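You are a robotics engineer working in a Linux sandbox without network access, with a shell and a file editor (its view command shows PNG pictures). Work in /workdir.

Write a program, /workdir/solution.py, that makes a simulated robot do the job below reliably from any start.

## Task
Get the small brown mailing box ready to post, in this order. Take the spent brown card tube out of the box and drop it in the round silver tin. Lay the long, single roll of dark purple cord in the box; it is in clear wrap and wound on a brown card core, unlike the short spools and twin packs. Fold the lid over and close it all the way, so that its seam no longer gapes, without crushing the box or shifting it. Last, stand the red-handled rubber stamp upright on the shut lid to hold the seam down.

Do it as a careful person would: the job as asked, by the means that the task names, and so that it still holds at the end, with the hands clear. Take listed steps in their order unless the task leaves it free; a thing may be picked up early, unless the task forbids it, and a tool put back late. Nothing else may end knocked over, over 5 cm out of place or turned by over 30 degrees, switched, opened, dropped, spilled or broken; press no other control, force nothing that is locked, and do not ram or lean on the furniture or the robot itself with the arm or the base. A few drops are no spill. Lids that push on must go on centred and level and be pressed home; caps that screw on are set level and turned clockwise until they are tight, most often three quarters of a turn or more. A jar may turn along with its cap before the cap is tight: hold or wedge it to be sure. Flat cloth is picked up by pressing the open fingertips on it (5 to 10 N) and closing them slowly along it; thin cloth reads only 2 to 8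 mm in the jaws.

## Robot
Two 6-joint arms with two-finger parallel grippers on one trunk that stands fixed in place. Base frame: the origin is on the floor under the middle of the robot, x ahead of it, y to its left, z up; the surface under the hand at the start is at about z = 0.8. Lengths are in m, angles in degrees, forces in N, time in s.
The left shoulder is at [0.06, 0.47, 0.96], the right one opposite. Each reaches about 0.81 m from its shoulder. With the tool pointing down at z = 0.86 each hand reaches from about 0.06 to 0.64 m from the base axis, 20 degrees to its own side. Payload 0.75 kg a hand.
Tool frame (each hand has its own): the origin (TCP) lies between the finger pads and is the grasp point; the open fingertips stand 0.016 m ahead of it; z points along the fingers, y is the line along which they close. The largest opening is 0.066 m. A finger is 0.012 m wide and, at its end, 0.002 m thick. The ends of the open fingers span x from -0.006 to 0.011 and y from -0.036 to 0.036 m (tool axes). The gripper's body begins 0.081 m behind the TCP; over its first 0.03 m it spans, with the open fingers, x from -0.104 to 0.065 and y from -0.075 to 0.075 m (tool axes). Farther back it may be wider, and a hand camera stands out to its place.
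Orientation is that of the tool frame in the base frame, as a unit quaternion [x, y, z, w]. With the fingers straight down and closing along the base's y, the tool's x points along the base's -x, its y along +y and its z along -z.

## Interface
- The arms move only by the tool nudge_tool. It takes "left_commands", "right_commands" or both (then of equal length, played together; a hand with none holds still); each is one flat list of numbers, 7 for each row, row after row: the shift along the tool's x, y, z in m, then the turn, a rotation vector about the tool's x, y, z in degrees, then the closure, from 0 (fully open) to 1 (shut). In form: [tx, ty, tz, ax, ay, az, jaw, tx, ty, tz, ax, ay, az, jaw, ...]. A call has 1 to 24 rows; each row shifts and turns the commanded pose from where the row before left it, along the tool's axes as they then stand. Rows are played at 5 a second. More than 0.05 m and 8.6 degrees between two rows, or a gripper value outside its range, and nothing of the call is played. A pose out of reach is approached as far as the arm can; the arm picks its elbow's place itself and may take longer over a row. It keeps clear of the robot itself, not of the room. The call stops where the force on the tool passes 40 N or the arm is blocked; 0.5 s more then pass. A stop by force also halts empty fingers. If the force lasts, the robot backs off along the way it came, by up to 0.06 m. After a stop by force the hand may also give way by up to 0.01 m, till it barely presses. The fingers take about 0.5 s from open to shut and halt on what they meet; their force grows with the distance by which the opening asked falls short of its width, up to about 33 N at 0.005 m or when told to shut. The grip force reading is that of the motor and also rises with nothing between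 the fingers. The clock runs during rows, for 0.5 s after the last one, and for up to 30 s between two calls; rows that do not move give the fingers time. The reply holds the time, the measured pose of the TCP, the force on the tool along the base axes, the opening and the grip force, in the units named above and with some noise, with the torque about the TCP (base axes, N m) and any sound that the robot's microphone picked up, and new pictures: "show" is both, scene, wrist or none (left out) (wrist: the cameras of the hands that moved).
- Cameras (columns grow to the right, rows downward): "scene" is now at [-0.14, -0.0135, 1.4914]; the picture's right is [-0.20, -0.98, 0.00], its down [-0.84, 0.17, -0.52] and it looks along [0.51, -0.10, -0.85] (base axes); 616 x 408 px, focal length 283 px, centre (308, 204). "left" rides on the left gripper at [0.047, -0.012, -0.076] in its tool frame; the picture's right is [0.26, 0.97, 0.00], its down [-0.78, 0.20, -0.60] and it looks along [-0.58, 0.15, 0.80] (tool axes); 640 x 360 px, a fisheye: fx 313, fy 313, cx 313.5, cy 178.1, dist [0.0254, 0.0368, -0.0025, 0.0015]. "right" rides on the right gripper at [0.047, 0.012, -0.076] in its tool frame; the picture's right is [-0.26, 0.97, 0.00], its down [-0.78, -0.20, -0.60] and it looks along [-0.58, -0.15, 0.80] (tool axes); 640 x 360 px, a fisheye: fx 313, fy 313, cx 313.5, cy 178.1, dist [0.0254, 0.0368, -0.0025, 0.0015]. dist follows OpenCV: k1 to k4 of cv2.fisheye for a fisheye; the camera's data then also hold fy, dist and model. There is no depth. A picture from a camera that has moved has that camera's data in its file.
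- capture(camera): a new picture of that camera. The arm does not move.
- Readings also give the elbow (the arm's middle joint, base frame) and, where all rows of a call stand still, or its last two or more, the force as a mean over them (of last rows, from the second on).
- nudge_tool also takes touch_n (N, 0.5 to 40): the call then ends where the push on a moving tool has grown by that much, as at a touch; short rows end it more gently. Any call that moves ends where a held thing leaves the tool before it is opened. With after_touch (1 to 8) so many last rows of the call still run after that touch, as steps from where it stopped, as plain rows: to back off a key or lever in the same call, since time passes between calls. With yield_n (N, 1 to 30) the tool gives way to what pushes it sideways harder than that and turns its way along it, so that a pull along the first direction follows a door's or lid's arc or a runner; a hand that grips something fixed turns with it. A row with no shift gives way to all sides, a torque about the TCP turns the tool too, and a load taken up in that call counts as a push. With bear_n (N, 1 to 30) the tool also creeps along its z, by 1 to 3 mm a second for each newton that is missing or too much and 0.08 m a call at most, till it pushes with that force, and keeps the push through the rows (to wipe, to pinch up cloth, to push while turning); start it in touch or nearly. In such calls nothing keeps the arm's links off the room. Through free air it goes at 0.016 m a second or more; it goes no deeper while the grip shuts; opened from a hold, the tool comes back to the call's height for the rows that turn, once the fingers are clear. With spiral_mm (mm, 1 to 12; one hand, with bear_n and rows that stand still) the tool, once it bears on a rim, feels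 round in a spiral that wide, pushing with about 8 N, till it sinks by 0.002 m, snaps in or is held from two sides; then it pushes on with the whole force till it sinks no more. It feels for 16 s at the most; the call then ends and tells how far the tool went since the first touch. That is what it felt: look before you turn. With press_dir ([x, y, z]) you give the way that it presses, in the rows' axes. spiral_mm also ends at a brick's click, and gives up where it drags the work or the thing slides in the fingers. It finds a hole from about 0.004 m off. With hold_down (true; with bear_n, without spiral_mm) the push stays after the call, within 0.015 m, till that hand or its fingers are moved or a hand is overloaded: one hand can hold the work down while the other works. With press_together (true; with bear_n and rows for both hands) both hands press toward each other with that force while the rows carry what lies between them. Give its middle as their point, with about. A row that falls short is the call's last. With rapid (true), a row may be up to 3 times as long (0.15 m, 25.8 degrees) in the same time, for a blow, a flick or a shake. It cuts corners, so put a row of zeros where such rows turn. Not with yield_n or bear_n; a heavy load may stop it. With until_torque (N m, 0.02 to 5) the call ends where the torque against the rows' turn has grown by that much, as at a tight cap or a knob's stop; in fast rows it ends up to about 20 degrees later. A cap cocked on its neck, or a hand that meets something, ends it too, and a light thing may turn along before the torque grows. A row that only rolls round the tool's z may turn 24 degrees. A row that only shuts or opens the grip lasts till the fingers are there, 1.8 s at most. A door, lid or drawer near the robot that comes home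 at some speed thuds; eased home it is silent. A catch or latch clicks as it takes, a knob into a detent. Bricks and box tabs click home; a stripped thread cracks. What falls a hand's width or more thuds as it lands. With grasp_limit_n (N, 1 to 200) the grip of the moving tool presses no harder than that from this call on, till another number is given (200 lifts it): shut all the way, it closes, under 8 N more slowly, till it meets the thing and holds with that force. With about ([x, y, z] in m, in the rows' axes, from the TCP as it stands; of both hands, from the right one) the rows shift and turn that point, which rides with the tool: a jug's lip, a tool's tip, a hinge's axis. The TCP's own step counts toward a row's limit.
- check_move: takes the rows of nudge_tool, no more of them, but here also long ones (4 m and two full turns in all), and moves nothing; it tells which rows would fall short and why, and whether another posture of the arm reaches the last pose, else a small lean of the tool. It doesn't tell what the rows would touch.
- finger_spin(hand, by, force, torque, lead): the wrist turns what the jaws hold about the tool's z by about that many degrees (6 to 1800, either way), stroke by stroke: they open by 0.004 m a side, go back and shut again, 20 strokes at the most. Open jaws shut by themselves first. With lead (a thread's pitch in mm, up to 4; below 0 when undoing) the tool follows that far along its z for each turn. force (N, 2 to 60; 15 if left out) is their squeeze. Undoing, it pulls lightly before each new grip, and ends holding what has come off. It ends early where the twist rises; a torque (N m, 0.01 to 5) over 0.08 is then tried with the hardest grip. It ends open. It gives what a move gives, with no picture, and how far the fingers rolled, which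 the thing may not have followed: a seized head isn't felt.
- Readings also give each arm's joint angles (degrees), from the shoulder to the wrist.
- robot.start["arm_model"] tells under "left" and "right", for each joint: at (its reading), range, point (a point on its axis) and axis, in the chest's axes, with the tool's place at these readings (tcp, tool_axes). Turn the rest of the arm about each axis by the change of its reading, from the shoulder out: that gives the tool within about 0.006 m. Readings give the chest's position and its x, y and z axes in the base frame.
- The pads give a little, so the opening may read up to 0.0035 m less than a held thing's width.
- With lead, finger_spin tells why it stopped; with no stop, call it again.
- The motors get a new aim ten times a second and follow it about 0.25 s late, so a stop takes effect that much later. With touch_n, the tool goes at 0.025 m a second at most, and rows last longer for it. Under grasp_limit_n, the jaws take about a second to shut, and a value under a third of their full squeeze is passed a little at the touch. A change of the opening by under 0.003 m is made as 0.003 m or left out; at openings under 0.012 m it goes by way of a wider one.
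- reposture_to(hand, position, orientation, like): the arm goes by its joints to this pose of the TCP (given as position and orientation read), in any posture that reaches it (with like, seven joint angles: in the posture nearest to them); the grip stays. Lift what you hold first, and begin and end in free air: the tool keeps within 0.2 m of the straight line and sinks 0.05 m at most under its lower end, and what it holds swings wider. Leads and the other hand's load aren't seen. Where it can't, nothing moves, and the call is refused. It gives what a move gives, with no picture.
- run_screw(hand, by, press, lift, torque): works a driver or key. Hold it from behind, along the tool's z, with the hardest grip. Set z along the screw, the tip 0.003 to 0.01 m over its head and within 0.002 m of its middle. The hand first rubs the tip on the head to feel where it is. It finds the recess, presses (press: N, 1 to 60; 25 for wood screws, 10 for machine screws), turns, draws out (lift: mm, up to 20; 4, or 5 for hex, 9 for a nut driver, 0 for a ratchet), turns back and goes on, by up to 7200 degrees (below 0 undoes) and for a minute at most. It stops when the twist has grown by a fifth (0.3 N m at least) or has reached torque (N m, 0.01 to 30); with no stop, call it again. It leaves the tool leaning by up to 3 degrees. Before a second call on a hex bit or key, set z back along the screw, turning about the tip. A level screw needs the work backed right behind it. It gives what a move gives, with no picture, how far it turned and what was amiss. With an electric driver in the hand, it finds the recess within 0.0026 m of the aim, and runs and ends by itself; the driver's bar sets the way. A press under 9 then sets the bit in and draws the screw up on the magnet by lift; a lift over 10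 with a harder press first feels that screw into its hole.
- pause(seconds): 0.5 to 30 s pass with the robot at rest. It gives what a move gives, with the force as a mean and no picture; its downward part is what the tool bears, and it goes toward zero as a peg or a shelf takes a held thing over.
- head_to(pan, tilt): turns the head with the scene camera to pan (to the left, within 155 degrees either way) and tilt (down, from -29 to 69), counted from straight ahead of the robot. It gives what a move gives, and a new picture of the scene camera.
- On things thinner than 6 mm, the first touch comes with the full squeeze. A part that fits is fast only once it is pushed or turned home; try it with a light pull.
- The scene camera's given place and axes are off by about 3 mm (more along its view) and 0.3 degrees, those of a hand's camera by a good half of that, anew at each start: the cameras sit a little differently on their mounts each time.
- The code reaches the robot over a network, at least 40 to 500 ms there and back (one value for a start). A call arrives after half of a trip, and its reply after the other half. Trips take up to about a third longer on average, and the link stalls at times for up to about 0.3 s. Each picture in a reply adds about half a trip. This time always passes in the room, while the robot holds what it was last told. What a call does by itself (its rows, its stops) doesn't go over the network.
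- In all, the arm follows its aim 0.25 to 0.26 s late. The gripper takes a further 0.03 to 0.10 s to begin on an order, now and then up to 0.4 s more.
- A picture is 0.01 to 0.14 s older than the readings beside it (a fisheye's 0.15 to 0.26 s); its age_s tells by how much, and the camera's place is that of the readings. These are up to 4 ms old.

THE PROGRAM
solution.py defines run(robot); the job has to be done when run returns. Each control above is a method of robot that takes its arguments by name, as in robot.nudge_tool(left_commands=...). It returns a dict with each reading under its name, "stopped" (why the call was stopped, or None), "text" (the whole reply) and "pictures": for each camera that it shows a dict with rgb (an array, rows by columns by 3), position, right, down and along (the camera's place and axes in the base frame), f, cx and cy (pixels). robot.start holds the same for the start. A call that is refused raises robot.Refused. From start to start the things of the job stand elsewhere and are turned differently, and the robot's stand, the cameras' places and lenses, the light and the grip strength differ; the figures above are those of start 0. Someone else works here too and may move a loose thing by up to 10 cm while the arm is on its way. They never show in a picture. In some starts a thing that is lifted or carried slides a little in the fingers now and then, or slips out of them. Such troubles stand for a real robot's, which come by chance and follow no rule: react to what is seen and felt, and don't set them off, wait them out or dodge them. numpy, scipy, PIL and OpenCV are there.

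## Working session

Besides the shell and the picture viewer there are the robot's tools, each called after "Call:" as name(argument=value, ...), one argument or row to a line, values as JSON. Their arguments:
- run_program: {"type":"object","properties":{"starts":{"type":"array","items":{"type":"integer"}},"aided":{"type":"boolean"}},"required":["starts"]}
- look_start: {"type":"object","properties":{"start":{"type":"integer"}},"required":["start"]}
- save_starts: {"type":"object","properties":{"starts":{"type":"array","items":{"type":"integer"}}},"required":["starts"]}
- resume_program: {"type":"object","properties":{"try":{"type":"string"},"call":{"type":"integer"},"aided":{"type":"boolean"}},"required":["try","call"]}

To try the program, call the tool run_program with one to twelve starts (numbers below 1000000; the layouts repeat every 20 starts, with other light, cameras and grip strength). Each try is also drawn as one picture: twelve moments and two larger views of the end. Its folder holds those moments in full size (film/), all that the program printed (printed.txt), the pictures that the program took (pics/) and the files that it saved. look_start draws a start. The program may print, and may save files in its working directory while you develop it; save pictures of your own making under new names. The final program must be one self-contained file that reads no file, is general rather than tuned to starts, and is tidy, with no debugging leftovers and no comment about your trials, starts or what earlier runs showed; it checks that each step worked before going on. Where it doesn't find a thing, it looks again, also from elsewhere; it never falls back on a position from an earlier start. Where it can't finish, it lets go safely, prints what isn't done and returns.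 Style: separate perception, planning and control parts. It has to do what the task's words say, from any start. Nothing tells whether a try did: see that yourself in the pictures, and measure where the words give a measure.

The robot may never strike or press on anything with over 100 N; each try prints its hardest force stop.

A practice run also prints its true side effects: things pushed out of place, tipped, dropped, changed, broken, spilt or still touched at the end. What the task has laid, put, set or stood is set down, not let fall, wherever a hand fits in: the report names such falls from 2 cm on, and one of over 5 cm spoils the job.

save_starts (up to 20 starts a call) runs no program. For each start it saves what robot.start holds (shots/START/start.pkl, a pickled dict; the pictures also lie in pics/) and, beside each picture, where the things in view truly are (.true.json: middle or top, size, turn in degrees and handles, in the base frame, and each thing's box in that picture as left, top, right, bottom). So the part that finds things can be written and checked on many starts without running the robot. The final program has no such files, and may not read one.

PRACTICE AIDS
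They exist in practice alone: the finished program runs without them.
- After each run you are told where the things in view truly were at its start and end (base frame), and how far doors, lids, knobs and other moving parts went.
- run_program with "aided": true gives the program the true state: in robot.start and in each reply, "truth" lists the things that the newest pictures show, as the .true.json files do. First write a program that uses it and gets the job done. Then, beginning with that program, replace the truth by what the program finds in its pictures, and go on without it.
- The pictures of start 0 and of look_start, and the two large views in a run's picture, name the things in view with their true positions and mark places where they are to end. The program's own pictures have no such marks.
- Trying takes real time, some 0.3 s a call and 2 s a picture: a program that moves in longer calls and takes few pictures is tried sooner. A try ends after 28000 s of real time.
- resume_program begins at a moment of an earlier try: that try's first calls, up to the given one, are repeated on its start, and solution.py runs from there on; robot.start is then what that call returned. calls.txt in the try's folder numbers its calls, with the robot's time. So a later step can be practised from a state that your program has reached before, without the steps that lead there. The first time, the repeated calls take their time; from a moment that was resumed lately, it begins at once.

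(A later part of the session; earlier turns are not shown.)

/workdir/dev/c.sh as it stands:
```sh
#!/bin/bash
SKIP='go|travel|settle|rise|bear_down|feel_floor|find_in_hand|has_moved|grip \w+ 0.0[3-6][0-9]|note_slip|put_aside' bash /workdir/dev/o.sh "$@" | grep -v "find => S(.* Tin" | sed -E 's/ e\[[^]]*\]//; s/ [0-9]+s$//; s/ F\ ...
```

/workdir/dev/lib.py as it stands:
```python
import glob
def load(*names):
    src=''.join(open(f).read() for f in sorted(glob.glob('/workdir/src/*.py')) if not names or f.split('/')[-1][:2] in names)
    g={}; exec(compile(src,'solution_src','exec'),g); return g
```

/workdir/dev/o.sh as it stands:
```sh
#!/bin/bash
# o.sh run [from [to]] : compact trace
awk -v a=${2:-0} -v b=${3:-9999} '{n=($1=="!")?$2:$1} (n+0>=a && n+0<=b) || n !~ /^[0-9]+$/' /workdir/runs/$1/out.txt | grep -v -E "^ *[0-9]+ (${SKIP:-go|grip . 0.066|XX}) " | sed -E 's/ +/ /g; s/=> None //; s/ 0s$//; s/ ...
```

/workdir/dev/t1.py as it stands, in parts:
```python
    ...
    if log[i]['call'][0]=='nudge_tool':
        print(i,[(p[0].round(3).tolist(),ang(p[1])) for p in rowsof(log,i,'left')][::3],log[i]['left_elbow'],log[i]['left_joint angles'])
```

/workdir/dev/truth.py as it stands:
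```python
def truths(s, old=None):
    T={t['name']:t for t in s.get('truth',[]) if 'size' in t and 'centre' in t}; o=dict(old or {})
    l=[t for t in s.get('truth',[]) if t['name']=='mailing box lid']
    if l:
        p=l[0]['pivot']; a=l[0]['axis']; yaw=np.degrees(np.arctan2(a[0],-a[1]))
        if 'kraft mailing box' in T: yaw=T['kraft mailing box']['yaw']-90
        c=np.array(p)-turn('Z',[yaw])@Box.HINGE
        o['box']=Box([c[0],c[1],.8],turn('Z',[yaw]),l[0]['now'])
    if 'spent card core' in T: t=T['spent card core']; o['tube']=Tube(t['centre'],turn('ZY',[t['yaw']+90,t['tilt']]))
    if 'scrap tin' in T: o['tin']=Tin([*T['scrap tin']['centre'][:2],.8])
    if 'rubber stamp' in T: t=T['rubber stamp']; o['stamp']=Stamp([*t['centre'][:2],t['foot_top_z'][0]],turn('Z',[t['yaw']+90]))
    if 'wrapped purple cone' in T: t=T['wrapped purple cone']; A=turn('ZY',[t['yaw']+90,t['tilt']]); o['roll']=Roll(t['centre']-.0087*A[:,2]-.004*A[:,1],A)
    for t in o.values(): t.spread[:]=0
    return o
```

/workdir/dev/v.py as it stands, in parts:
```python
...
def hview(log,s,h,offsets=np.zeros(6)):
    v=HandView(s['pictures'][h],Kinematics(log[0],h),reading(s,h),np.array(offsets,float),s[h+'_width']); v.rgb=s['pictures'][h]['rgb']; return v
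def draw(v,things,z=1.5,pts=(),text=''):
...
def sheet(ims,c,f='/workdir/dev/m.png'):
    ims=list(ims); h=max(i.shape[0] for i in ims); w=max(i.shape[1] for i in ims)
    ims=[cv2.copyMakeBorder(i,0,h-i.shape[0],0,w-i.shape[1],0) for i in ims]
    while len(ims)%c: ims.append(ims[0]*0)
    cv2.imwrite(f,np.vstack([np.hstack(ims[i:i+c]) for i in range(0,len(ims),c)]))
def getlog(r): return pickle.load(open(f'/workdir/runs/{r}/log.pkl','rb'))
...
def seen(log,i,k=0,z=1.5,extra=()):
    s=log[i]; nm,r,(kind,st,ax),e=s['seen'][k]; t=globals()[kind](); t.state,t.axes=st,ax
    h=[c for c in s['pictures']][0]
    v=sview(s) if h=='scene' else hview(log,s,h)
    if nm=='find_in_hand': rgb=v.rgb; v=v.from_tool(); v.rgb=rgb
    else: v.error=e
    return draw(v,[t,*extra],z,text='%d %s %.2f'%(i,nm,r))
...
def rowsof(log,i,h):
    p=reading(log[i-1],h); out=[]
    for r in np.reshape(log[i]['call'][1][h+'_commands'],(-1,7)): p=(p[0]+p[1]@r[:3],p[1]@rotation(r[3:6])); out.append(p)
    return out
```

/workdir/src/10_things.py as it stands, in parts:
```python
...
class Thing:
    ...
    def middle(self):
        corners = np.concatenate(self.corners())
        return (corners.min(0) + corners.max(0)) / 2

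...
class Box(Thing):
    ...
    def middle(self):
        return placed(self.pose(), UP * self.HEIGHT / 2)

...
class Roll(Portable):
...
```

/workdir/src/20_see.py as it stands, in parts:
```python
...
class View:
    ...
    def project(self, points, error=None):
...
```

```bash
cd /workdir/dev; python3 - <<'EOF'
from v import *
log=getlog('028_start168')
for i in (58,59,60,61,70,83):
    s=log[i]; print(i,{k:(len(v)//7 if 'commands' in k else v) for k,v in s['call'][1].items()}); print(s['text'][:420].replace('\n',' | ')); print(s['left_joint angles'], s['clock'])
ims=[seen(log,i,k,1) for i,k in ((54,1),(75,1),(79,0),(114,0))]
for i in (57,87):
    ims.append(log[i]['pictures']['left']['rgb'][...,::-1])
sheet(ims,3)
EOF
```

```text
58 {'left_commands': 5, 'show': 'none'}
clock: 143.8 | left_position: [0.356, 0.1072, 0.8561] | left_orientation: [0.954, 0.015, -0.3, 0.022] | left_force: [20.9, -16.7, -4.6] | left_torque: [0.1, 0.3, -0.18] | left_width: 0.0 | left_finger_force: 13.2 | left_joint angles: [40.7, 46.6, 0.0, 63.5, 24.4, 95.3, -140.8] | left_elbow: [0.2559, 0.3011, 1.1231] | right_position: [0.2217, -0.4519, 1.0521] | right_orientation: [0.003, 1.0, 0.006, -0.004] | right_force: [1.3, 0.2, 0.3] | r
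[40.7, 46.6, 0.0, 63.5, 24.4, 95.3, -140.8] 143.8
59 {'left_commands': 6, 'show': 'none', 'bear_n': 2, 'press_dir': [0.0058487478992751, -0.003522190131879017, 0.9999766928907321]}
clock: 145.5 | left_position: [0.3511, 0.1055, 0.8531] | left_orientation: [0.954, 0.016, -0.297, 0.023] | left_force: [18.7, -16.5, -1.1] | left_mean force: [20.37, -16.11, -3.01] | left_torque: [0.28, 0.25, -0.18] | left_width: 0.0 | left_finger_force: 13.4 | left_joint angles: [41.2, 46.0, 0.0, 65.2, 24.5, 93.8, -140.7] | left_elbow: [0.2529, 0.301, 1.1262] | right_position: [0.2217, -0.4519, 1.0521] | right_orientation: [0.003, 1.0, 0
[41.2, 46.0, 0.0, 65.2, 24.5, 93.8, -140.7] 145.5
60 {'left_commands': 11, 'show': 'none'}
clock: 148.3 | left_position: [0.3846, 0.1017, 0.8702] | left_orientation: [0.958, 0.006, -0.285, 0.034] | left_force: [-21.7, 17.9, 0.0] | left_torque: [-0.3, -0.25, 0.18] | left_width: 0.0 | left_finger_force: 12.6 | left_joint angles: [39.2, 50.0, 0.0, 53.5, 23.9, 99.9, -140.9] | left_elbow: [0.268, 0.2999, 1.1072] | right_position: [0.2217, -0.4519, 1.0521] | right_orientation: [0.003, 1.0, 0.006, -0.004] | right_force: [1.0, 0.8, 0.0
[39.2, 50.0, 0.0, 53.5, 23.9, 99.9, -140.9] 148.3
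61 {'left_commands': 5, 'show': 'none'}
clock: 149.9 | left_position: [0.4062, 0.1015, 0.9199] | left_orientation: [0.96, -0.001, -0.275, 0.044] | left_force: [-26.3, 19.4, -4.2] | left_torque: [-0.11, -0.34, 0.15] | left_width: 0.0 | left_finger_force: 13.4 | left_joint angles: [37.9, 51.9, 0.0, 40.0, 24.5, 109.8, -138.3] | left_elbow: [0.2749, 0.3019, 1.0981] | right_position: [0.2217, -0.4519, 1.0521] | right_orientation: [0.003, 1.0, 0.006, -0.004] | right_force: [0.3, 0.3,
[37.9, 51.9, 0.0, 40.0, 24.5, 109.8, -138.3] 149.9
70 {'left_commands': 6, 'show': 'none', 'bear_n': 2, 'press_dir': [0.0007434084440948018, -0.00038849783647329473, 0.9999996482065963]}
clock: 172.8 | left_position: [0.3524, 0.1026, 0.8522] | left_orientation: [0.895, 0.329, -0.293, -0.075] | left_force: [20.1, -15.8, -1.5] | left_mean force: [20.55, -16.51, -3.25] | left_torque: [0.28, 0.27, -0.16] | left_width: 0.0 | left_finger_force: 16.5 | left_joint angles: [41.2, 46.9, 0.0, 63.8, 25.0, 94.5, -102.1] | left_elbow: [0.2558, 0.2989, 1.122] | right_position: [0.2216, -0.4519, 1.0523] | right_orientation: [0.003, 1.0, 
[41.2, 46.9, 0.0, 63.8, 25.0, 94.5, -102.1] 172.8
83 {'left_commands': 15, 'show': 'none', 'bear_n': 3, 'press_dir': [0.1760250953675449, 0.26465827488079147, 0.9481408984628655]}
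clock: 201.7 | left_position: [0.3763, 0.102, 0.8389] | left_orientation: [0.66, 0.73, -0.176, 0.002] | left_force: [1.3, 0.4, 8.3] | left_mean force: [2.71, -1.07, 7.57] | left_torque: [0.22, 0.32, -0.17] | left_width: 0.054 | left_finger_force: 0.1 | left_joint angles: [41.2, 34.5, 0.0, 84.8, 22.8, 62.7, -54.1] | left_elbow: [0.225, 0.3261, 1.1731] | right_position: [0.2215, -0.4518, 1.0524] | right_orientation: [0.003, 1.0, 0.006, -0.0
[41.2, 34.5, 0.0, 84.8, 22.8, 62.7, -54.1] 201.7
```

View /workdir/dev/m.png

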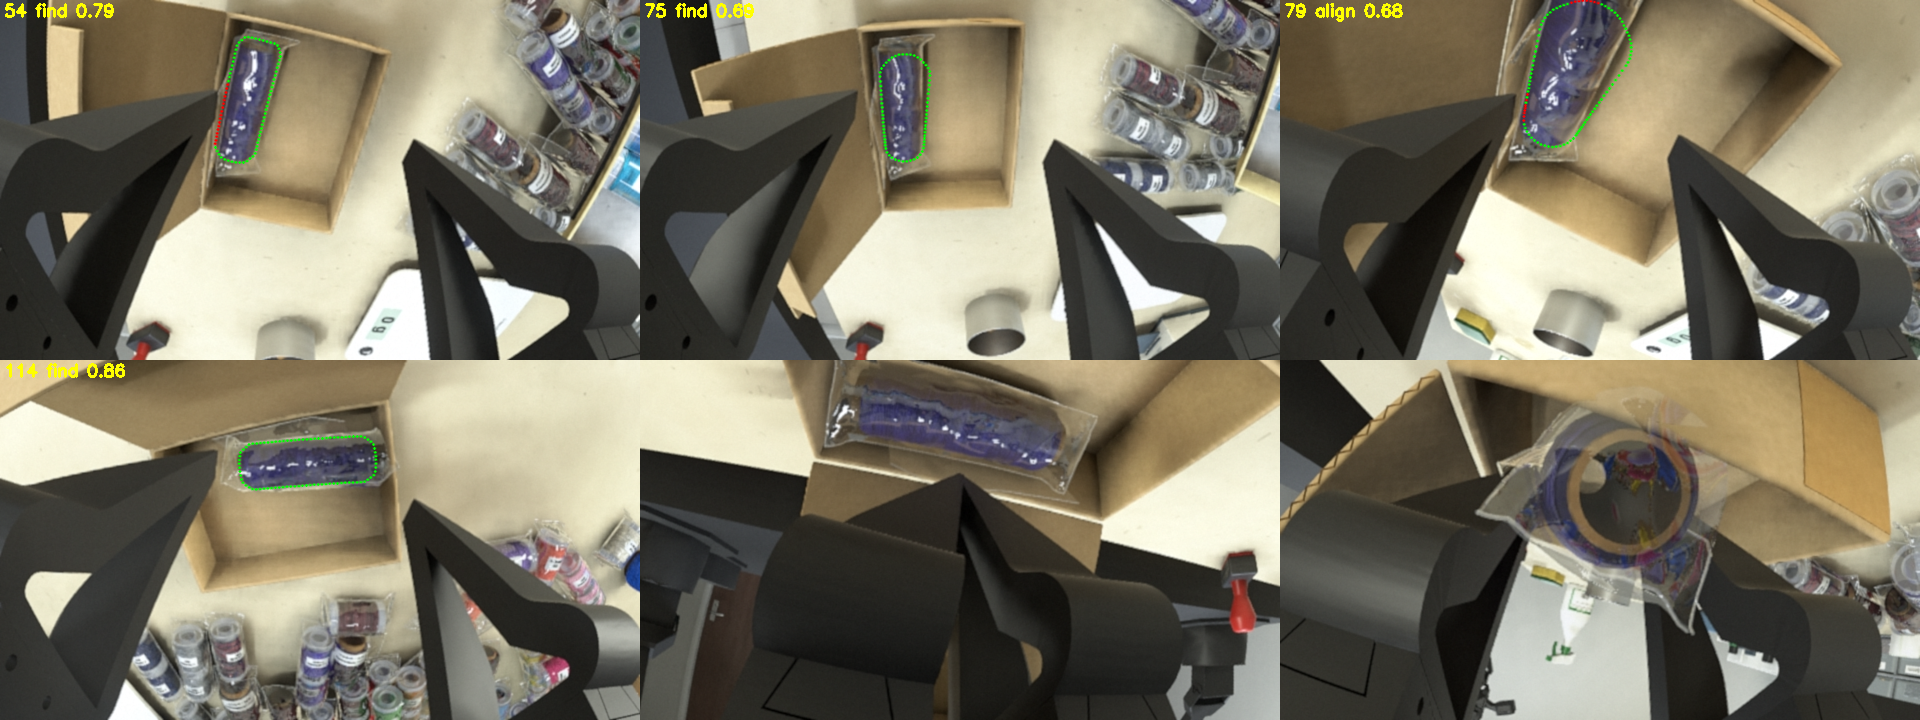

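```bash
cd /workdir; bash dev/c.sh 028_start160 48 190 | grep -v "align => S([.0-9]* Box" | head -70; for s in 161 165 166; do echo == $s; bash dev/c.sh 028_start$s 46 85 | grep -v "align => S([.0-9]* Box"| head -22; done
```

```text
 49 grip L 0 28.000 at [.4379 .166 .8184] w.043
 50 pick L 0 => .043
 54 find => S(.90 Box[.3967 -.0013] yaw .4 lid 112.0)
 57 DROP at [.425 .007 .89]
 59 find => S(.88 Box[.396 -.0014] yaw .1 lid 111.5)
 63 find => S(.91 Roll[.3784 .0062 .819] z[-.07 1 0])
 63 plan_lift => T(21.5 R ([.393 .004 .825] <-86,-30,-8>) -> ([.393 .004 .825] <-86,-30,-8>) Box)
 67 align => S(.96 Roll[.3785 .0062 .819] z[-.09 1 0]) d[-1 1 1]
 71 grip R 0 28.000 at [.3931 .0069 .8196] w.031
 72 pick R 0 => .031
 72 put R <-84,-30,-7> => False
 78 lower R ([.4 -.154 .821] <-76,-29,16>) => True
 80 put R <-84,-30,-7> => True
 84 tip_over R
 86 find => S(.99 Roll[.4054 -.1506 .8149] z[-.08 1 0])
 86 plan_move => T(10.2 R ([.406 -.153 .823] <94,18,0>) -> ([.393 -.005 .83] <88,18,8>) Box)
 89 align => S(.74 Roll[.4056 -.1504 .8149] z[-.08 1 0]) d[-3 -2 2]
 93 grip R 0 28.000 at [.4084 -.1498 .8183] w.045
 94 pick R 0 => .045
! 95 stopped in row 5 (R hand): the held thing L the tool
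 98 find => S(.90 Box[.3975 -0] yaw .6 lid 115.3)
 102 find => S(.71 Roll[.3945 -.1273 .815] z[.07 1 0])
 102 plan_move => T(9.9 R ([.394 -.13 .824] <86,18,0>) -> ([.393 -.005 .83] <88,18,8>) Box)
 104 align => S(.84 Roll[.3948 -.1268 .815] z[.06 1 0]) d[-2 -3 4]
 109 grip R 0 28.000 at [.3977 -.1262 .8196] w.030
 110 pick R 0 => .030
 114 lower R ([.4 -.142 .82] <84,19,0>) => True
 116 put R <86,19,-1> => True
 120 tip_over R
 122 find => S(.92 Roll[.412 -.1497 .8148] z[.09 1 -0])
 122 plan_move => T(10.0 R ([.412 -.152 .823] <85,18,0>) -> ([.393 -.005 .83] <88,18,8>) Box)
 124 align => S(.71 Roll[.4124 -.1489 .8148] z[.1 1 -0]) d[-2 -6 3]
 128 grip R 0 28.000 at [.4131 -.1508 .8182] w.030
 129 pick R 0 => .030
 133 lower R ([.42 -.143 .82] <84,18,-1>) => True
 135 put R <84,19,-1> => True
 139 tip_over R
 141 find => S(.71 Roll[.4176 -.1462 .8149] z[.12 .99 -0])
 141 plan_move => T(9.9 R ([.417 -.149 .823] <83,18,0>) -> ([.393 -.005 .83] <88,18,8>) Box)
 143 align => S(.38 Roll[.4181 -.1457 .8149] z[.1 1 -0]) d[-7 -2 1]
 143 pick R 0
 145 find => S(.76 Roll[.4175 -.1469 .8149] z[.1 1 -0])
 145 plan_move => T(9.9 R ([.417 -.15 .823] <84,18,0>) -> ([.393 -.005 .83] <88,18,8>) Box)
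 147 align => S(.48 Roll[.4179 -.1466 .8149] z[.09 1 -0]) d[-7 -1 0]
 147 pick R 1
 149 find => S(.76 Roll[.4171 -.1467 .8149] z[.1 .99 -0])
 149 plan_move => T(9.9 R ([.417 -.149 .823] <84,18,0>) -> ([.393 -.005 .83] <88,18,8>) Box)
 151 align => S(.45 Roll[.4176 -.1464 .8149] z[.08 1 -0]) d[-7 -1 0]
 155 grip R 0 28.000 at [.418 -.1441 .8183] w.030
 156 pick R 2 => .030
 161 lower R ([.42 -.144 .82] <84,19,0>) => True
 163 put R <84,18,0> => True
 167 tip_over R
 169 find => S(.79 Roll[.3987 -.144 .8148] z[.09 1 -0])
 169 plan_move => T(9.9 R ([.398 -.147 .823] <85,18,0>) -> ([.393 -.005 .83] <88,18,8>) Box)
 171 align => S(.89 Roll[.399 -.1436 .8148] z[.08 1 -0]) d[-3 -2 2]
 175 grip R 0 28.000 at [.401 -.1429 .8185] w.044
 176 pick R 0 => .044
 179 find => S(.87 Box[.3985 .0003] yaw 1.0 lid 115.1)
 181 lower R ([.393 -.001 .828] <88,19,8>) => True
 183 put R <88,18,8> => True
 186 find => S(.84 Roll[.4019 -.0045 .8191] z[-.02 1 0])
 187 grip L 0 5 at [.2161 .4494 1.0437] w.000
Not done: stand the stamp on the lid.
== 161
 46 find => S(.88 Box[.3913 .0034] yaw -.1 lid 111.6)
 50 find => S(.81 Roll[.4046 .0115 .822] z[-0 1 .07])
 50 plan_lift => T(17.0 L ([.393 .013 .833] <-90,10,-8>) -> ([.393 .013 .833] <-90,10,-8>) Box)
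 53 align => S(.86 Roll[.4046 .0115 .822] z[-0 1 .07]) d[-2 -1 0]
 59 grip L 0 28.000 at [.3925 .0134 .8235] w.045
 60 pick L 0 => .045
 63 set_down L
 66 find => S(.82 Roll[.3857 .0011 .8191] z[-.16 .99 0])
 67 grip R 0 5 at [.2179 -.4524 1.0471] w.000
! 71 None ['heard: thud']
 77 find => S(.87 Box[.4013 .0048] yaw -2.8 lid .2)
 78 find => S(.94 Box[.4014 .0046] yaw -3.0 lid .1)
Not done: stand the stamp on the lid.
== 165
 49 find => S(.88 Roll[.4051 .1155 .819] z[-0 .99 .14])
 49 plan_lift => T(20.8 L ([.398 .117 .824] <-90,18,0>) -> ([.398 .117 .824] <-90,18,0>) Box)
 52 align => S(.88 Roll[.4051 .1159 .819] z[-.01 .99 .14]) d[-2 -6 1]
 57 grip L 0 28.000 at [.4011 .113 .822] w.042
! 58 stopped in row 4 (L hand): the held thing L the tool
 61 find => S(.80 Box[.3942 .1072] yaw -2.1 lid 113.3)
 65 find => S(.87 Roll[.4025 .1141 .8188] z[-.08 1 0])
 65 plan_lift => T(14.9 L ([.397 .114 .829] <-85,2,-8>) -> ([.397 .114 .829] <-85,2,-8>) Box)
 68 align => S(.94 Roll[.4026 .1141 .8188] z[-.08 1 0]) d[-2 -1 -1]
 72 grip L 0 28.000 at [.3967 .1133 .8236] w.044
 73 pick L 0 => .044
 76 set_down L
 79 find => S(.78 Roll[.3948 .1079 .819] z[-.18 .98 0])
 80 grip L 0 5 at [.3946 .1349 .972] w.000
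Not done: stand the stamp on the lid.
== 166
 48 DROP at [.409 .013 .887]
 50 find => S(.92 Box[.3923 .0007] yaw .4 lid 112.2)
 54 find => S(.83 Roll[.4141 .019 .8191] z[-.01 1 0])
 54 plan_lift => T(23.1 L ([.401 .02 .824] <-90,10,0>) -> ([.401 .02 .824] <-90,10,0>) Box)
 57 align => S(.89 Roll[.4142 .0189 .8191] z[-.01 1 0]) d[0 -1 3]
 61 grip L 0 28.000 at [.4022 .0168 .8222] w.044
 62 pick L 0 => .044
 65 set_down L
 68 find => S(.86 Roll[.3976 .0087 .8191] z[-.12 .99 0])
 69 grip R 0 5 at [.2167 -.45 1.0476] w.000
 79 find => S(.81 Box[.4015 .0006] yaw -2.5 lid -.3)
 80 find => S(.89 Box[.4016 .0009] yaw -2.4 lid -.4)
Not done: stand the stamp on the lid.
```

```bash
cd /workdir; for r in "80 85" "115 121" "134 140" "162 168"; do SKIP='find_in_hand|has_moved|travel' bash dev/o.sh 028_start160 $r | grep -v "^Not"; done; cd dev; python3 - <<'EOF'
from v import *
log=getlog('028_start160')
ims=[]
for i in (86,89,102,104,122,124,141,143,169,171):
    s=log[i]; nm,r,(kind,st,ax),e=s['seen'][-1]; t=Roll(); t.state,t.axes=st,ax
    v=hview(log,s,'right',e); c=v.project(t.middle()).astype(int)
    im=cv2.copyMakeBorder(v.rgb[...,::-1],200,200,200,200,0)[c[1]+60:c[1]+340,c[0]+110:c[0]+290].copy()
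    cv2.putText(im,str(i),(2,14),0,.5,(0,255,255),2); ims.append(im)
sheet(ims,10)
EOF
```

```text
 80 rise R .040 [0 0 1] => True at [.4046 -.1537 .868] w.050 F[-2 -1 -10] s[-0 -.1 -.2 .1 .4 .1]
 80 put R <-84,-30,-7> => True
 80 put_aside R 1s
 81 grip R .066 at [.4039 -.1519 .8704] w.066 F[-3 -1 -8] s[-0 -.1 -.2 .1 .4 .1]
 82 go R ([.404 -.152 .853] <-75,-30,18>) .006 => True at [.403 -.1515 .8539] w.066 F[3 2 6] s[-.1 .1 -.5 -.7 .6 .8]
 82 settle R ([.404 -.152 .853] <-75,-30,18>) => True at [.403 -.1515 .8539] w.066 F[3 2 6] s[-.1 .1 -.5 -.7 .6 .8]
 83 go R ([.451 -.147 .859] <-74,-30,19>) .003 => True at [.4501 -.1456 .8597] w.066 F[-15 -9 2] s[-.1 .1 -.5 -.7 .6 .8]
 84 rise R .040 => True at [.452 -.1477 .9003] w.066 F[-2 -1 -10] s[0 .2 -.3 .1 .5 .1]
 84 tip_over R 1s
 85 grip R .066 at [.4304 -.1298 .9291] w.066 F[-15 -13 -4] s[-.1 .4 -.6 .2 .6 0]
 115 grip R .050 at [.4007 -.1427 .8212] w.050 F[-0 -0 8] s[0 0 0 0 0 0]
 116 rise R .040 [0 0 1] => True at [.401 -.1441 .8594] w.050 F[-2 -1 -10] s[0 -.2 .2 .3 -.3 -.1]
 116 put R <86,19,-1> => True
 116 put_aside R
 117 grip R .066 at [.4014 -.1437 .8611] w.066 F[4 2 -6] s[0 -.2 .2 .3 -.3 -.1]
 118 go R ([.401 -.144 .847] <84,19,0>) .006 => True at [.4014 -.1435 .846] w.066 F[4 3 7] s[0 -.3 0 .2 0 .1]
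 118 settle R ([.401 -.144 .847] <84,19,0>) => True at [.4014 -.1435 .846] w.066 F[4 3 7] s[0 -.3 0 .2 0 .1]
 119 go R ([.449 -.149 .851] <84,19,-1>) .003 => True at [.4485 -.1494 .8518] w.066 F[-18 -10 -0] s[0 -.3 0 .2 0 .1]
 120 rise R .040 => True at [.4492 -.1509 .8925] w.066 F[-3 -1 -10] s[.1 -.2 .1 .4 -.1 -0]
 120 tip_over R
 121 grip R .066 at [.4277 -.1636 .9167] w.066 F[-16 -16 -4] s[.2 -.3 .3 .2 -.1 .1]
 134 grip R .050 at [.4226 -.1429 .8206] w.050 F[7 2 10] s[0 0 0 0 0 0]
 135 rise R .040 [0 0 1] => True at [.4228 -.1426 .8589] w.050 F[-2 -2 -9] s[0 -.1 -0 -.1 .2 0]
 135 put R <84,19,-1> => True
 135 put_aside R
 136 grip R .066 at [.4237 -.1434 .8601] w.066 F[-1 -2 -10] s[0 -.1 -0 -.1 .2 0]
 137 go R ([.424 -.143 .848] <84,18,-1>) .006 => True at [.4237 -.1434 .8477] w.066 F[4 2 6] s[0 -.2 0 -.1 .1 .1]
 137 settle R ([.424 -.143 .848] <84,18,-1>) => True at [.4237 -.1434 .8477] w.066 F[4 2 6] s[0 -.2 0 -.1 .1 .1]
 138 go R ([.376 -.138 .853] <84,18,-1>) .003 => True at [.3757 -.1382 .853] w.066 F[15 11 -4] s[0 -.2 0 -.1 .1 .1]
 139 rise R .040 => True at [.3745 -.1379 .8921] w.066 F[-1 -2 -10] s[-.1 -.1 -.3 -0 .5 -.1]
 139 tip_over R
 140 grip R .066 at [.392 -.1577 .9176] w.066 F[-13 -16 -3] s[0 .1 -.5 -.1 .6 -.2]
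 162 grip R .050 at [.4179 -.1455 .8198] w.050 F[2 2 7] s[0 0 0 0 0 0]
 163 rise R .040 [0 0 1] => True at [.4184 -.1471 .8572] w.050 F[-3 -1 -9] s[.1 -.2 -.1 .2 .1 -.1]
 163 put R <84,18,0> => True
 163 put_aside R
 164 grip R .066 at [.4187 -.1466 .8601] w.066 F[-6 -2 -8] s[.1 -.2 -.1 .2 .1 -.1]
 165 go R ([.419 -.147 .847] <84,18,1>) .006 => True at [.4188 -.1471 .8473] w.066 F[4 3 6] s[.1 -.1 -.2 .3 .3 -.3]
 165 settle R ([.419 -.147 .847] <84,18,1>) => True at [.4188 -.1471 .8473] w.066 F[4 3 6] s[.1 -.1 -.2 .3 .3 -.3]
 166 go R ([.371 -.142 .852] <84,18,0>) .003 => True at [.3724 -.1418 .8508] w.066 F[14 11 -3] s[.1 -.1 -.2 .3 .3 -.3]
 167 rise R .040 => True at [.3731 -.1419 .8887] w.066 F[-2 -2 -10] s[.1 -.4 -.1 .5 .2 -.5]
 167 tip_over R
 168 grip R .066 at [.3902 -.1634 .9194] w.066 F[-12 -15 -4] s[.1 -.3 -.1 .4 .4 -.5]
```

View /workdir/dev/m.png

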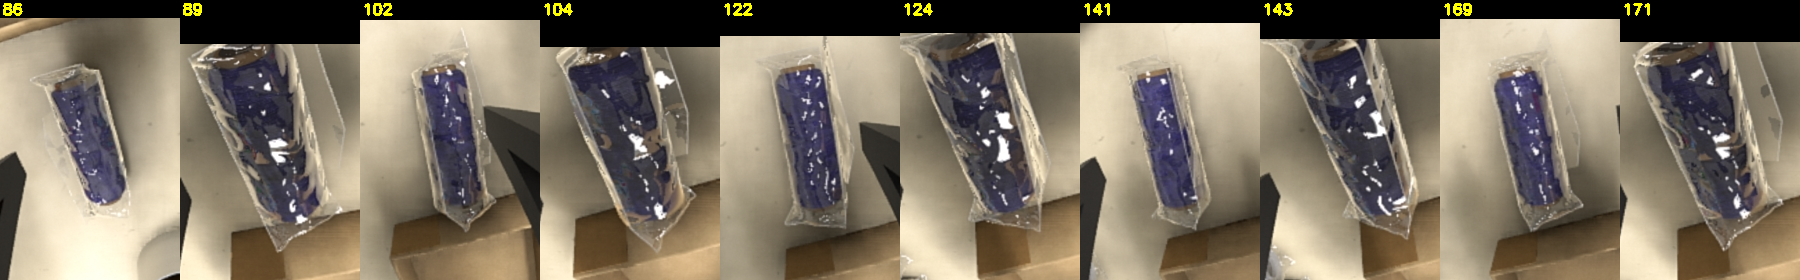

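```bash
cd /workdir/dev; python3 - <<'EOF'
from v import *
log=getlog('028_start160')
first=True
for i,s in enumerate(log):
    for t in s.get('truth',[]):
        if 'purple' in t['name'] and (i<3 or i>60):
            if first: print(t); first=False
            print(i,{k:(np.round(v,3).tolist() if not isinstance(v,(str,dict)) else v) for k,v in t.items() if k not in('name','box','size','boxes','in')})
EOF
```

```text
{'name': 'wrapped purple cone', 'centre': [0.444, 0.176, 0.815], 'size': [0.046, 0.033, 0.108], 'yaw': -90.0, 'tilt': 91, 'foot_top_z': [0.798, 0.833]}
0 {'centre': [0.444, 0.176, 0.815], 'yaw': -90.0, 'tilt': 91, 'foot_top_z': [0.798, 0.833]}
1 {'centre': [0.444, 0.176, 0.815], 'yaw': -90.0, 'tilt': 91, 'foot_top_z': [0.798, 0.833]}
2 {'centre': [0.444, 0.176, 0.815], 'yaw': -90.0, 'tilt': 91, 'foot_top_z': [0.798, 0.833]}
61 {'centre': [0.369, -0.002, 0.815], 'yaw': 2.0, 'tilt': 92, 'foot_top_z': [0.785, 0.845]}
62 {'centre': [0.369, -0.002, 0.815], 'yaw': 2.0, 'tilt': 92, 'foot_top_z': [0.785, 0.845]}
63 {'centre': [0.369, -0.002, 0.815], 'yaw': 2.0, 'tilt': 92, 'foot_top_z': [0.785, 0.845]}
64 {'centre': [0.369, -0.002, 0.815], 'yaw': 2.0, 'tilt': 92, 'foot_top_z': [0.785, 0.845]}
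65 {'centre': [0.369, -0.002, 0.815], 'yaw': 2.0, 'tilt': 92, 'foot_top_z': [0.785, 0.845]}
66 {'centre': [0.369, -0.002, 0.815], 'yaw': 2.0, 'tilt': 92, 'foot_top_z': [0.785, 0.845]}
66 {'centre': [0.602, 0.102, 0.814], 'yaw': -110.0, 'tilt': 90, 'foot_top_z': [0.8, 0.829]}
67 {'centre': [0.369, -0.002, 0.815], 'yaw': 2.0, 'tilt': 92, 'foot_top_z': [0.785, 0.845]}
67 {'centre': [0.602, 0.102, 0.814], 'yaw': -110.0, 'tilt': 90, 'foot_top_z': [0.8, 0.829]}
68 {'centre': [0.369, -0.002, 0.815], 'yaw': 2.0, 'tilt': 92, 'foot_top_z': [0.785, 0.845]}
68 {'centre': [0.602, 0.102, 0.814], 'yaw': -110.0, 'tilt': 90, 'foot_top_z': [0.8, 0.829]}
69 {'centre': [0.369, -0.002, 0.815], 'yaw': 2.0, 'tilt': 92, 'foot_top_z': [0.785, 0.845]}
69 {'centre': [0.602, 0.102, 0.814], 'yaw': -110.0, 'tilt': 90, 'foot_top_z': [0.8, 0.829]}
70 {'centre': [0.371, 0.0, 0.815], 'yaw': 3.0, 'tilt': 92, 'foot_top_z': [0.785, 0.845]}
70 {'centre': [0.602, 0.102, 0.814], 'yaw': -110.0, 'tilt': 90, 'foot_top_z': [0.8, 0.829]}
71 {'centre': [0.379, 0.001, 0.816], 'yaw': 5.0, 'tilt': 92, 'foot_top_z': [0.787, 0.844]}
71 {'centre': [0.602, 0.102, 0.814], 'yaw': -110.0, 'tilt': 90, 'foot_top_z': [0.8, 0.829]}
72 {'centre': [0.379, 0.001, 0.838], 'yaw': 5.0, 'tilt': 91, 'foot_top_z': [0.81, 0.866]}
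72 {'centre': [0.602, 0.102, 0.814], 'yaw': -110.0, 'tilt': 90, 'foot_top_z': [0.8, 0.829]}
73 {'centre': [0.387, -0.157, 0.834], 'yaw': 0.0, 'tilt': 93, 'foot_top_z': [0.804, 0.865]}
74 {'centre': [0.387, -0.158, 0.833], 'yaw': 0.0, 'tilt': 93, 'foot_top_z': [0.803, 0.864]}
75 {'centre': [0.387, -0.159, 0.82], 'yaw': 0.0, 'tilt': 92, 'foot_top_z': [0.789, 0.85]}
76 {'centre': [0.389, -0.16, 0.819], 'yaw': 0.0, 'tilt': 92, 'foot_top_z': [0.789, 0.85]}
77 {'centre': [0.389, -0.161, 0.822], 'yaw': 0.0, 'tilt': 92, 'foot_top_z': [0.792, 0.852]}
78 {'centre': [0.394, -0.157, 0.82], 'yaw': -1.0, 'tilt': 93, 'foot_top_z': [0.789, 0.851]}
79 {'centre': [0.392, -0.158, 0.812], 'yaw': 3.0, 'tilt': 92, 'foot_top_z': [0.783, 0.84]}
80 {'centre': [0.393, -0.158, 0.812], 'yaw': 3.0, 'tilt': 91, 'foot_top_z': [0.785, 0.839]}
81 {'centre': [0.393, -0.158, 0.812], 'yaw': 3.0, 'tilt': 91, 'foot_top_z': [0.785, 0.839]}
82 {'centre': [0.393, -0.158, 0.812], 'yaw': 3.0, 'tilt': 91, 'foot_top_z': [0.785, 0.839]}
83 {'centre': [0.395, -0.157, 0.813], 'yaw': 3.0, 'tilt': 91, 'foot_top_z': [0.787, 0.838]}
84 {'centre': [0.395, -0.157, 0.813], 'yaw': 3.0, 'tilt': 91, 'foot_top_z': [0.787, 0.838]}
85 {'centre': [0.395, -0.157, 0.813], 'yaw': 3.0, 'tilt': 91, 'foot_top_z': [0.787, 0.838]}
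86 {'centre': [0.395, -0.157, 0.813], 'yaw': 3.0, 'tilt': 91, 'foot_top_z': [0.787, 0.838]}
87 {'centre': [0.395, -0.157, 0.813], 'yaw': 3.0, 'tilt': 91, 'foot_top_z': [0.787, 0.838]}
88 {'centre': [0.395, -0.157, 0.813], 'yaw': 3.0, 'tilt': 91, 'foot_top_z': [0.787, 0.838]}
89 {'centre': [0.395, -0.157, 0.813], 'yaw': 3.0, 'tilt': 91, 'foot_top_z': [0.787, 0.838]}
90 {'centre': [0.395, -0.157, 0.813], 'yaw': 3.0, 'tilt': 91, 'foot_top_z': [0.787, 0.838]}
91 {'centre': [0.395, -0.157, 0.813], 'yaw': 3.0, 'tilt': 91, 'foot_top_z': [0.787, 0.838]}
92 {'centre': [0.397, -0.157, 0.813], 'yaw': 1.0, 'tilt': 91, 'foot_top_z': [0.787, 0.838]}
93 {'centre': [0.404, -0.157, 0.814], 'yaw': 0.0, 'tilt': 91, 'foot_top_z': [0.79, 0.837]}
94 {'centre': [0.405, -0.149, 0.825], 'yaw': 1.0, 'tilt': 95, 'foot_top_z': [0.801, 0.85]}
95 {'centre': [0.382, -0.134, 0.811], 'yaw': -7.0, 'tilt': 92, 'foot_top_z': [0.781, 0.841]}
96 {'centre': [0.382, -0.134, 0.811], 'yaw': -7.0, 'tilt': 92, 'foot_top_z': [0.781, 0.841]}
97 {'centre': [0.382, -0.134, 0.811], 'yaw': -7.0, 'tilt': 92, 'foot_top_z': [0.781, 0.841]}
98 {'centre': [0.382, -0.134, 0.811], 'yaw': -7.0, 'tilt': 92, 'foot_top_z': [0.781, 0.841]}
99 {'centre': [0.382, -0.134, 0.811], 'yaw': -7.0, 'tilt': 92, 'foot_top_z': [0.781, 0.841]}
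100 {'centre': [0.382, -0.134, 0.811], 'yaw': -7.0, 'tilt': 92, 'foot_top_z': [0.781, 0.841]}
101 {'centre': [0.382, -0.134, 0.811], 'yaw': -7.0, 'tilt': 92, 'foot_top_z': [0.781, 0.841]}
102 {'centre': [0.382, -0.134, 0.811], 'yaw': -7.0, 'tilt': 92, 'foot_top_z': [0.781, 0.841]}
103 {'centre': [0.382, -0.134, 0.811], 'yaw': -7.0, 'tilt': 92, 'foot_top_z': [0.781, 0.841]}
104 {'centre': [0.382, -0.134, 0.811], 'yaw': -7.0, 'tilt': 92, 'foot_top_z': [0.781, 0.841]}
105 {'centre': [0.382, -0.134, 0.811], 'yaw': -7.0, 'tilt': 92, 'foot_top_z': [0.781, 0.841]}
106 {'centre': [0.382, -0.134, 0.811], 'yaw': -7.0, 'tilt': 92, 'foot_top_z': [0.781, 0.841]}
107 {'centre': [0.382, -0.134, 0.811], 'yaw': -7.0, 'tilt': 92, 'foot_top_z': [0.781, 0.841]}
108 {'centre': [0.382, -0.134, 0.811], 'yaw': -7.0, 'tilt': 92, 'foot_top_z': [0.781, 0.841]}
109 {'centre': [0.387, -0.135, 0.812], 'yaw': -4.0, 'tilt': 92, 'foot_top_z': [0.782, 0.841]}
110 {'centre': [0.389, -0.134, 0.838], 'yaw': -4.0, 'tilt': 92, 'foot_top_z': [0.808, 0.868]}
111 {'centre': [0.387, -0.152, 0.837], 'yaw': -6.0, 'tilt': 92, 'foot_top_z': [0.807, 0.867]}
112 {'centre': [0.387, -0.152, 0.837], 'yaw': -6.0, 'tilt': 92, 'foot_top_z': [0.807, 0.867]}
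113 {'centre': [0.386, -0.155, 0.824], 'yaw': -6.0, 'tilt': 92, 'foot_top_z': [0.794, 0.854]}
114 {'centre': [0.387, -0.154, 0.811], 'yaw': -6.0, 'tilt': 92, 'foot_top_z': [0.781, 0.841]}
115 {'centre': [0.378, -0.153, 0.811], 'yaw': -7.0, 'tilt': 92, 'foot_top_z': [0.781, 0.841]}
116 {'centre': [0.383, -0.156, 0.813], 'yaw': -6.0, 'tilt': 91, 'foot_top_z': [0.789, 0.838]}
117 {'centre': [0.381, -0.155, 0.812], 'yaw': -6.0, 'tilt': 91, 'foot_top_z': [0.785, 0.839]}
118 {'centre': [0.381, -0.155, 0.812], 'yaw': -6.0, 'tilt': 91, 'foot_top_z': [0.785, 0.839]}
119 {'centre': [0.398, -0.156, 0.818], 'yaw': -6.0, 'tilt': 91, 'foot_top_z': [0.793, 0.843]}
120 {'centre': [0.398, -0.156, 0.818], 'yaw': -6.0, 'tilt': 91, 'foot_top_z': [0.793, 0.843]}
121 {'centre': [0.398, -0.156, 0.818], 'yaw': -6.0, 'tilt': 91, 'foot_top_z': [0.793, 0.843]}
122 {'centre': [0.398, -0.156, 0.818], 'yaw': -6.0, 'tilt': 91, 'foot_top_z': [0.793, 0.843]}
123 {'centre': [0.398, -0.156, 0.818], 'yaw': -6.0, 'tilt': 91, 'foot_top_z': [0.793, 0.843]}
124 {'centre': [0.398, -0.156, 0.818], 'yaw': -6.0, 'tilt': 91, 'foot_top_z': [0.793, 0.843]}
125 {'centre': [0.398, -0.156, 0.818], 'yaw': -6.0, 'tilt': 91, 'foot_top_z': [0.793, 0.843]}
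126 {'centre': [0.398, -0.156, 0.818], 'yaw': -6.0, 'tilt': 91, 'foot_top_z': [0.793, 0.843]}
127 {'centre': [0.398, -0.156, 0.818], 'yaw': -6.0, 'tilt': 91, 'foot_top_z': [0.793, 0.843]}
128 {'centre': [0.4, -0.156, 0.819], 'yaw': -5.0, 'tilt': 92, 'foot_top_z': [0.791, 0.848]}
129 {'centre': [0.401, -0.154, 0.846], 'yaw': -6.0, 'tilt': 92, 'foot_top_z': [0.818, 0.874]}
130 {'centre': [0.406, -0.154, 0.846], 'yaw': -6.0, 'tilt': 91, 'foot_top_z': [0.819, 0.873]}
131 {'centre': [0.406, -0.154, 0.845], 'yaw': -6.0, 'tilt': 91, 'foot_top_z': [0.818, 0.872]}
132 {'centre': [0.404, -0.153, 0.833], 'yaw': -6.0, 'tilt': 91, 'foot_top_z': [0.805, 0.86]}
133 {'centre': [0.405, -0.153, 0.82], 'yaw': -6.0, 'tilt': 91, 'foot_top_z': [0.792, 0.847]}
134 {'centre': [0.405, -0.153, 0.819], 'yaw': -6.0, 'tilt': 91, 'foot_top_z': [0.791, 0.847]}
135 {'centre': [0.405, -0.153, 0.819], 'yaw': -6.0, 'tilt': 91, 'foot_top_z': [0.791, 0.847]}
136 {'centre': [0.405, -0.153, 0.819], 'yaw': -6.0, 'tilt': 91, 'foot_top_z': [0.791, 0.847]}
137 {'centre': [0.405, -0.153, 0.819], 'yaw': -6.0, 'tilt': 91, 'foot_top_z': [0.791, 0.847]}
138 {'centre': [0.405, -0.153, 0.819], 'yaw': -6.0, 'tilt': 91, 'foot_top_z': [0.791, 0.847]}
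139 {'centre': [0.405, -0.153, 0.819], 'yaw': -6.0, 'tilt': 91, 'foot_top_z': [0.791, 0.847]}
140 {'centre': [0.405, -0.153, 0.819], 'yaw': -6.0, 'tilt': 91, 'foot_top_z': [0.791, 0.847]}
141 {'centre': [0.405, -0.153, 0.819], 'yaw': -6.0, 'tilt': 91, 'foot_top_z': [0.791, 0.847]}
142 {'centre': [0.405, -0.153, 0.819], 'yaw': -6.0, 'tilt': 91, 'foot_top_z': [0.791, 0.847]}
143 {'centre': [0.405, -0.153, 0.819], 'yaw': -6.0, 'tilt': 91, 'foot_top_z': [0.791, 0.847]}
144 {'centre': [0.405, -0.153, 0.819], 'yaw': -6.0, 'tilt': 91, 'foot_top_z': [0.791, 0.847]}
145 {'centre': [0.405, -0.153, 0.819], 'yaw': -6.0, 'tilt': 91, 'foot_top_z': [0.791, 0.847]}
146 {'centre': [0.405, -0.153, 0.819], 'yaw': -6.0, 'tilt': 91, 'foot_top_z': [0.791, 0.847]}
147 {'centre': [0.405, -0.153, 0.819], 'yaw': -6.0, 'tilt': 91, 'foot_top_z': [0.791, 0.847]}
148 {'centre': [0.405, -0.153, 0.819], 'yaw': -6.0, 'tilt': 91, 'foot_top_z': [0.791, 0.847]}
149 {'centre': [0.405, -0.153, 0.819], 'yaw': -6.0, 'tilt': 91, 'foot_top_z': [0.791, 0.847]}
150 {'centre': [0.405, -0.153, 0.819], 'yaw': -6.0, 'tilt': 91, 'foot_top_z': [0.791, 0.847]}
151 {'centre': [0.405, -0.153, 0.819], 'yaw': -6.0, 'tilt': 91, 'foot_top_z': [0.791, 0.847]}
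152 {'centre': [0.405, -0.153, 0.819], 'yaw': -6.0, 'tilt': 91, 'foot_top_z': [0.791, 0.847]}
153 {'centre': [0.405, -0.153, 0.819], 'yaw': -6.0, 'tilt': 91, 'foot_top_z': [0.791, 0.847]}
154 {'centre': [0.405, -0.153, 0.819], 'yaw': -6.0, 'tilt': 91, 'foot_top_z': [0.791, 0.847]}
155 {'centre': [0.404, -0.152, 0.819], 'yaw': -4.0, 'tilt': 91, 'foot_top_z': [0.791, 0.847]}
156 {'centre': [0.406, -0.152, 0.834], 'yaw': 10.0, 'tilt': 116, 'foot_top_z': [0.787, 0.881]}
157 {'centre': [0.405, -0.149, 0.832], 'yaw': 13.0, 'tilt': 122, 'foot_top_z': [0.781, 0.883]}
158 {'centre': [0.405, -0.15, 0.832], 'yaw': 13.0, 'tilt': 122, 'foot_top_z': [0.781, 0.883]}
159 {'centre': [0.407, -0.15, 0.828], 'yaw': 7.0, 'tilt': 111, 'foot_top_z': [0.784, 0.872]}
160 {'centre': [0.405, -0.152, 0.825], 'yaw': 3.0, 'tilt': 103, 'foot_top_z': [0.787, 0.863]}
161 {'centre': [0.404, -0.154, 0.819], 'yaw': -5.0, 'tilt': 91, 'foot_top_z': [0.791, 0.847]}
162 {'centre': [0.404, -0.154, 0.819], 'yaw': -5.0, 'tilt': 91, 'foot_top_z': [0.791, 0.847]}
163 {'centre': [0.404, -0.154, 0.819], 'yaw': -5.0, 'tilt': 91, 'foot_top_z': [0.791, 0.847]}
164 {'centre': [0.404, -0.154, 0.819], 'yaw': -5.0, 'tilt': 91, 'foot_top_z': [0.791, 0.847]}
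165 {'centre': [0.404, -0.154, 0.819], 'yaw': -5.0, 'tilt': 91, 'foot_top_z': [0.791, 0.847]}
166 {'centre': [0.392, -0.152, 0.815], 'yaw': -6.0, 'tilt': 91, 'foot_top_z': [0.795, 0.834]}
167 {'centre': [0.385, -0.151, 0.812], 'yaw': -6.0, 'tilt': 91, 'foot_top_z': [0.785, 0.839]}
168 {'centre': [0.385, -0.151, 0.812], 'yaw': -6.0, 'tilt': 91, 'foot_top_z': [0.785, 0.839]}
169 {'centre': [0.385, -0.151, 0.812], 'yaw': -6.0, 'tilt': 91, 'foot_top_z': [0.785, 0.839]}
170 {'centre': [0.385, -0.151, 0.812], 'yaw': -6.0, 'tilt': 91, 'foot_top_z': [0.785, 0.839]}
171 {'centre': [0.385, -0.151, 0.812], 'yaw': -6.0, 'tilt': 91, 'foot_top_z': [0.785, 0.839]}
172 {'centre': [0.385, -0.151, 0.812], 'yaw': -6.0, 'tilt': 91, 'foot_top_z': [0.785, 0.839]}
173 {'centre': [0.386, -0.151, 0.812], 'yaw': -6.0, 'tilt': 91, 'foot_top_z': [0.785, 0.839]}
174 {'centre': [0.387, -0.151, 0.812], 'yaw': -6.0, 'tilt': 91, 'foot_top_z': [0.785, 0.839]}
175 {'centre': [0.396, -0.152, 0.813], 'yaw': -5.0, 'tilt': 91, 'foot_top_z': [0.79, 0.837]}
176 {'centre': [0.398, -0.15, 0.838], 'yaw': -5.0, 'tilt': 91, 'foot_top_z': [0.815, 0.862]}
177 {'centre': [0.403, -0.01, 0.879], 'yaw': -1.0, 'tilt': 90, 'foot_top_z': [0.859, 0.899]}
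177 {'centre': [0.602, 0.102, 0.814], 'yaw': -110.0, 'tilt': 90, 'foot_top_z': [0.8, 0.829]}
178 {'centre': [0.402, -0.01, 0.879], 'yaw': -1.0, 'tilt': 90, 'foot_top_z': [0.859, 0.899]}
178 {'centre': [0.602, 0.102, 0.814], 'yaw': -110.0, 'tilt': 90, 'foot_top_z': [0.8, 0.829]}
179 {'centre': [0.402, -0.01, 0.879], 'yaw': -1.0, 'tilt': 90, 'foot_top_z': [0.859, 0.9]}
179 {'centre': [0.602, 0.102, 0.814], 'yaw': -110.0, 'tilt': 90, 'foot_top_z': [0.8, 0.829]}
180 {'centre': [0.397, -0.011, 0.867], 'yaw': -1.0, 'tilt': 91, 'foot_top_z': [0.846, 0.887]}
180 {'centre': [0.602, 0.102, 0.814], 'yaw': -110.0, 'tilt': 90, 'foot_top_z': [0.8, 0.829]}
181 {'centre': [0.384, -0.011, 0.823], 'yaw': 2.0, 'tilt': 85, 'foot_top_z': [0.799, 0.848]}
181 {'centre': [0.602, 0.102, 0.814], 'yaw': -110.0, 'tilt': 90, 'foot_top_z': [0.8, 0.829]}
182 {'centre': [0.381, -0.011, 0.818], 'yaw': 0.0, 'tilt': 91, 'foot_top_z': [0.796, 0.84]}
182 {'centre': [0.602, 0.102, 0.814], 'yaw': -110.0, 'tilt': 90, 'foot_top_z': [0.8, 0.829]}
183 {'centre': [0.387, -0.011, 0.821], 'yaw': 0.0, 'tilt': 91, 'foot_top_z': [0.799, 0.843]}
183 {'centre': [0.602, 0.102, 0.814], 'yaw': -110.0, 'tilt': 90, 'foot_top_z': [0.8, 0.829]}
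184 {'centre': [0.387, -0.011, 0.821], 'yaw': 0.0, 'tilt': 91, 'foot_top_z': [0.799, 0.843]}
185 {'centre': [0.387, -0.011, 0.821], 'yaw': 0.0, 'tilt': 91, 'foot_top_z': [0.799, 0.843]}
186 {'centre': [0.387, -0.011, 0.821], 'yaw': 0.0, 'tilt': 91, 'foot_top_z': [0.799, 0.843]}
187 {'centre': [0.387, -0.011, 0.821], 'yaw': 0.0, 'tilt': 91, 'foot_top_z': [0.799, 0.843]}
188 {'centre': [0.387, -0.011, 0.821], 'yaw': 0.0, 'tilt': 91, 'foot_top_z': [0.799, 0.843]}
189 {'centre': [0.384, -0.011, 0.818], 'yaw': 0.0, 'tilt': 91, 'foot_top_z': [0.795, 0.841]}
190 {'centre': [0.38, -0.011, 0.816], 'yaw': 0.0, 'tilt': 91, 'foot_top_z': [0.789, 0.843]}
190 {'centre': [0.602, 0.102, 0.814], 'yaw': -110.0, 'tilt': 90, 'foot_top_z': [0.8, 0.829]}
191 {'centre': [0.38, -0.012, 0.816], 'yaw': 0.0, 'tilt': 91, 'foot_top_z': [0.789, 0.843]}
191 {'centre': [0.602, 0.102, 0.814], 'yaw': -110.0, 'tilt': 90, 'foot_top_z': [0.8, 0.829]}
192 {'centre': [0.38, -0.012, 0.816], 'yaw': 0.0, 'tilt': 91, 'foot_top_z': [0.789, 0.843]}
192 {'centre': [0.602, 0.102, 0.814], 'yaw': -110.0, 'tilt': 90, 'foot_top_z': [0.8, 0.829]}
193 {'centre': [0.38, -0.012, 0.816], 'yaw': 0.0, 'tilt': 91, 'foot_top_z': [0.789, 0.843]}
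194 {'centre': [0.38, -0.012, 0.816], 'yaw': 0.0, 'tilt': 91, 'foot_top_z': [0.789, 0.843]}
195 {'centre': [0.38, -0.012, 0.816], 'yaw': 0.0, 'tilt': 91, 'foot_top_z': [0.789, 0.843]}
196 {'centre': [0.38, -0.012, 0.816], 'yaw': 0.0, 'tilt': 91, 'foot_top_z': [0.789, 0.843]}
197 {'centre': [0.38, -0.012, 0.816], 'yaw': 0.0, 'tilt': 91, 'foot_top_z': [0.789, 0.843]}
198 {'centre': [0.38, -0.012, 0.816], 'yaw': 0.0, 'tilt': 91, 'foot_top_z': [0.789, 0.843]}
199 {'centre': [0.38, -0.012, 0.816], 'yaw': 0.0, 'tilt': 91, 'foot_top_z': [0.789, 0.843]}
```

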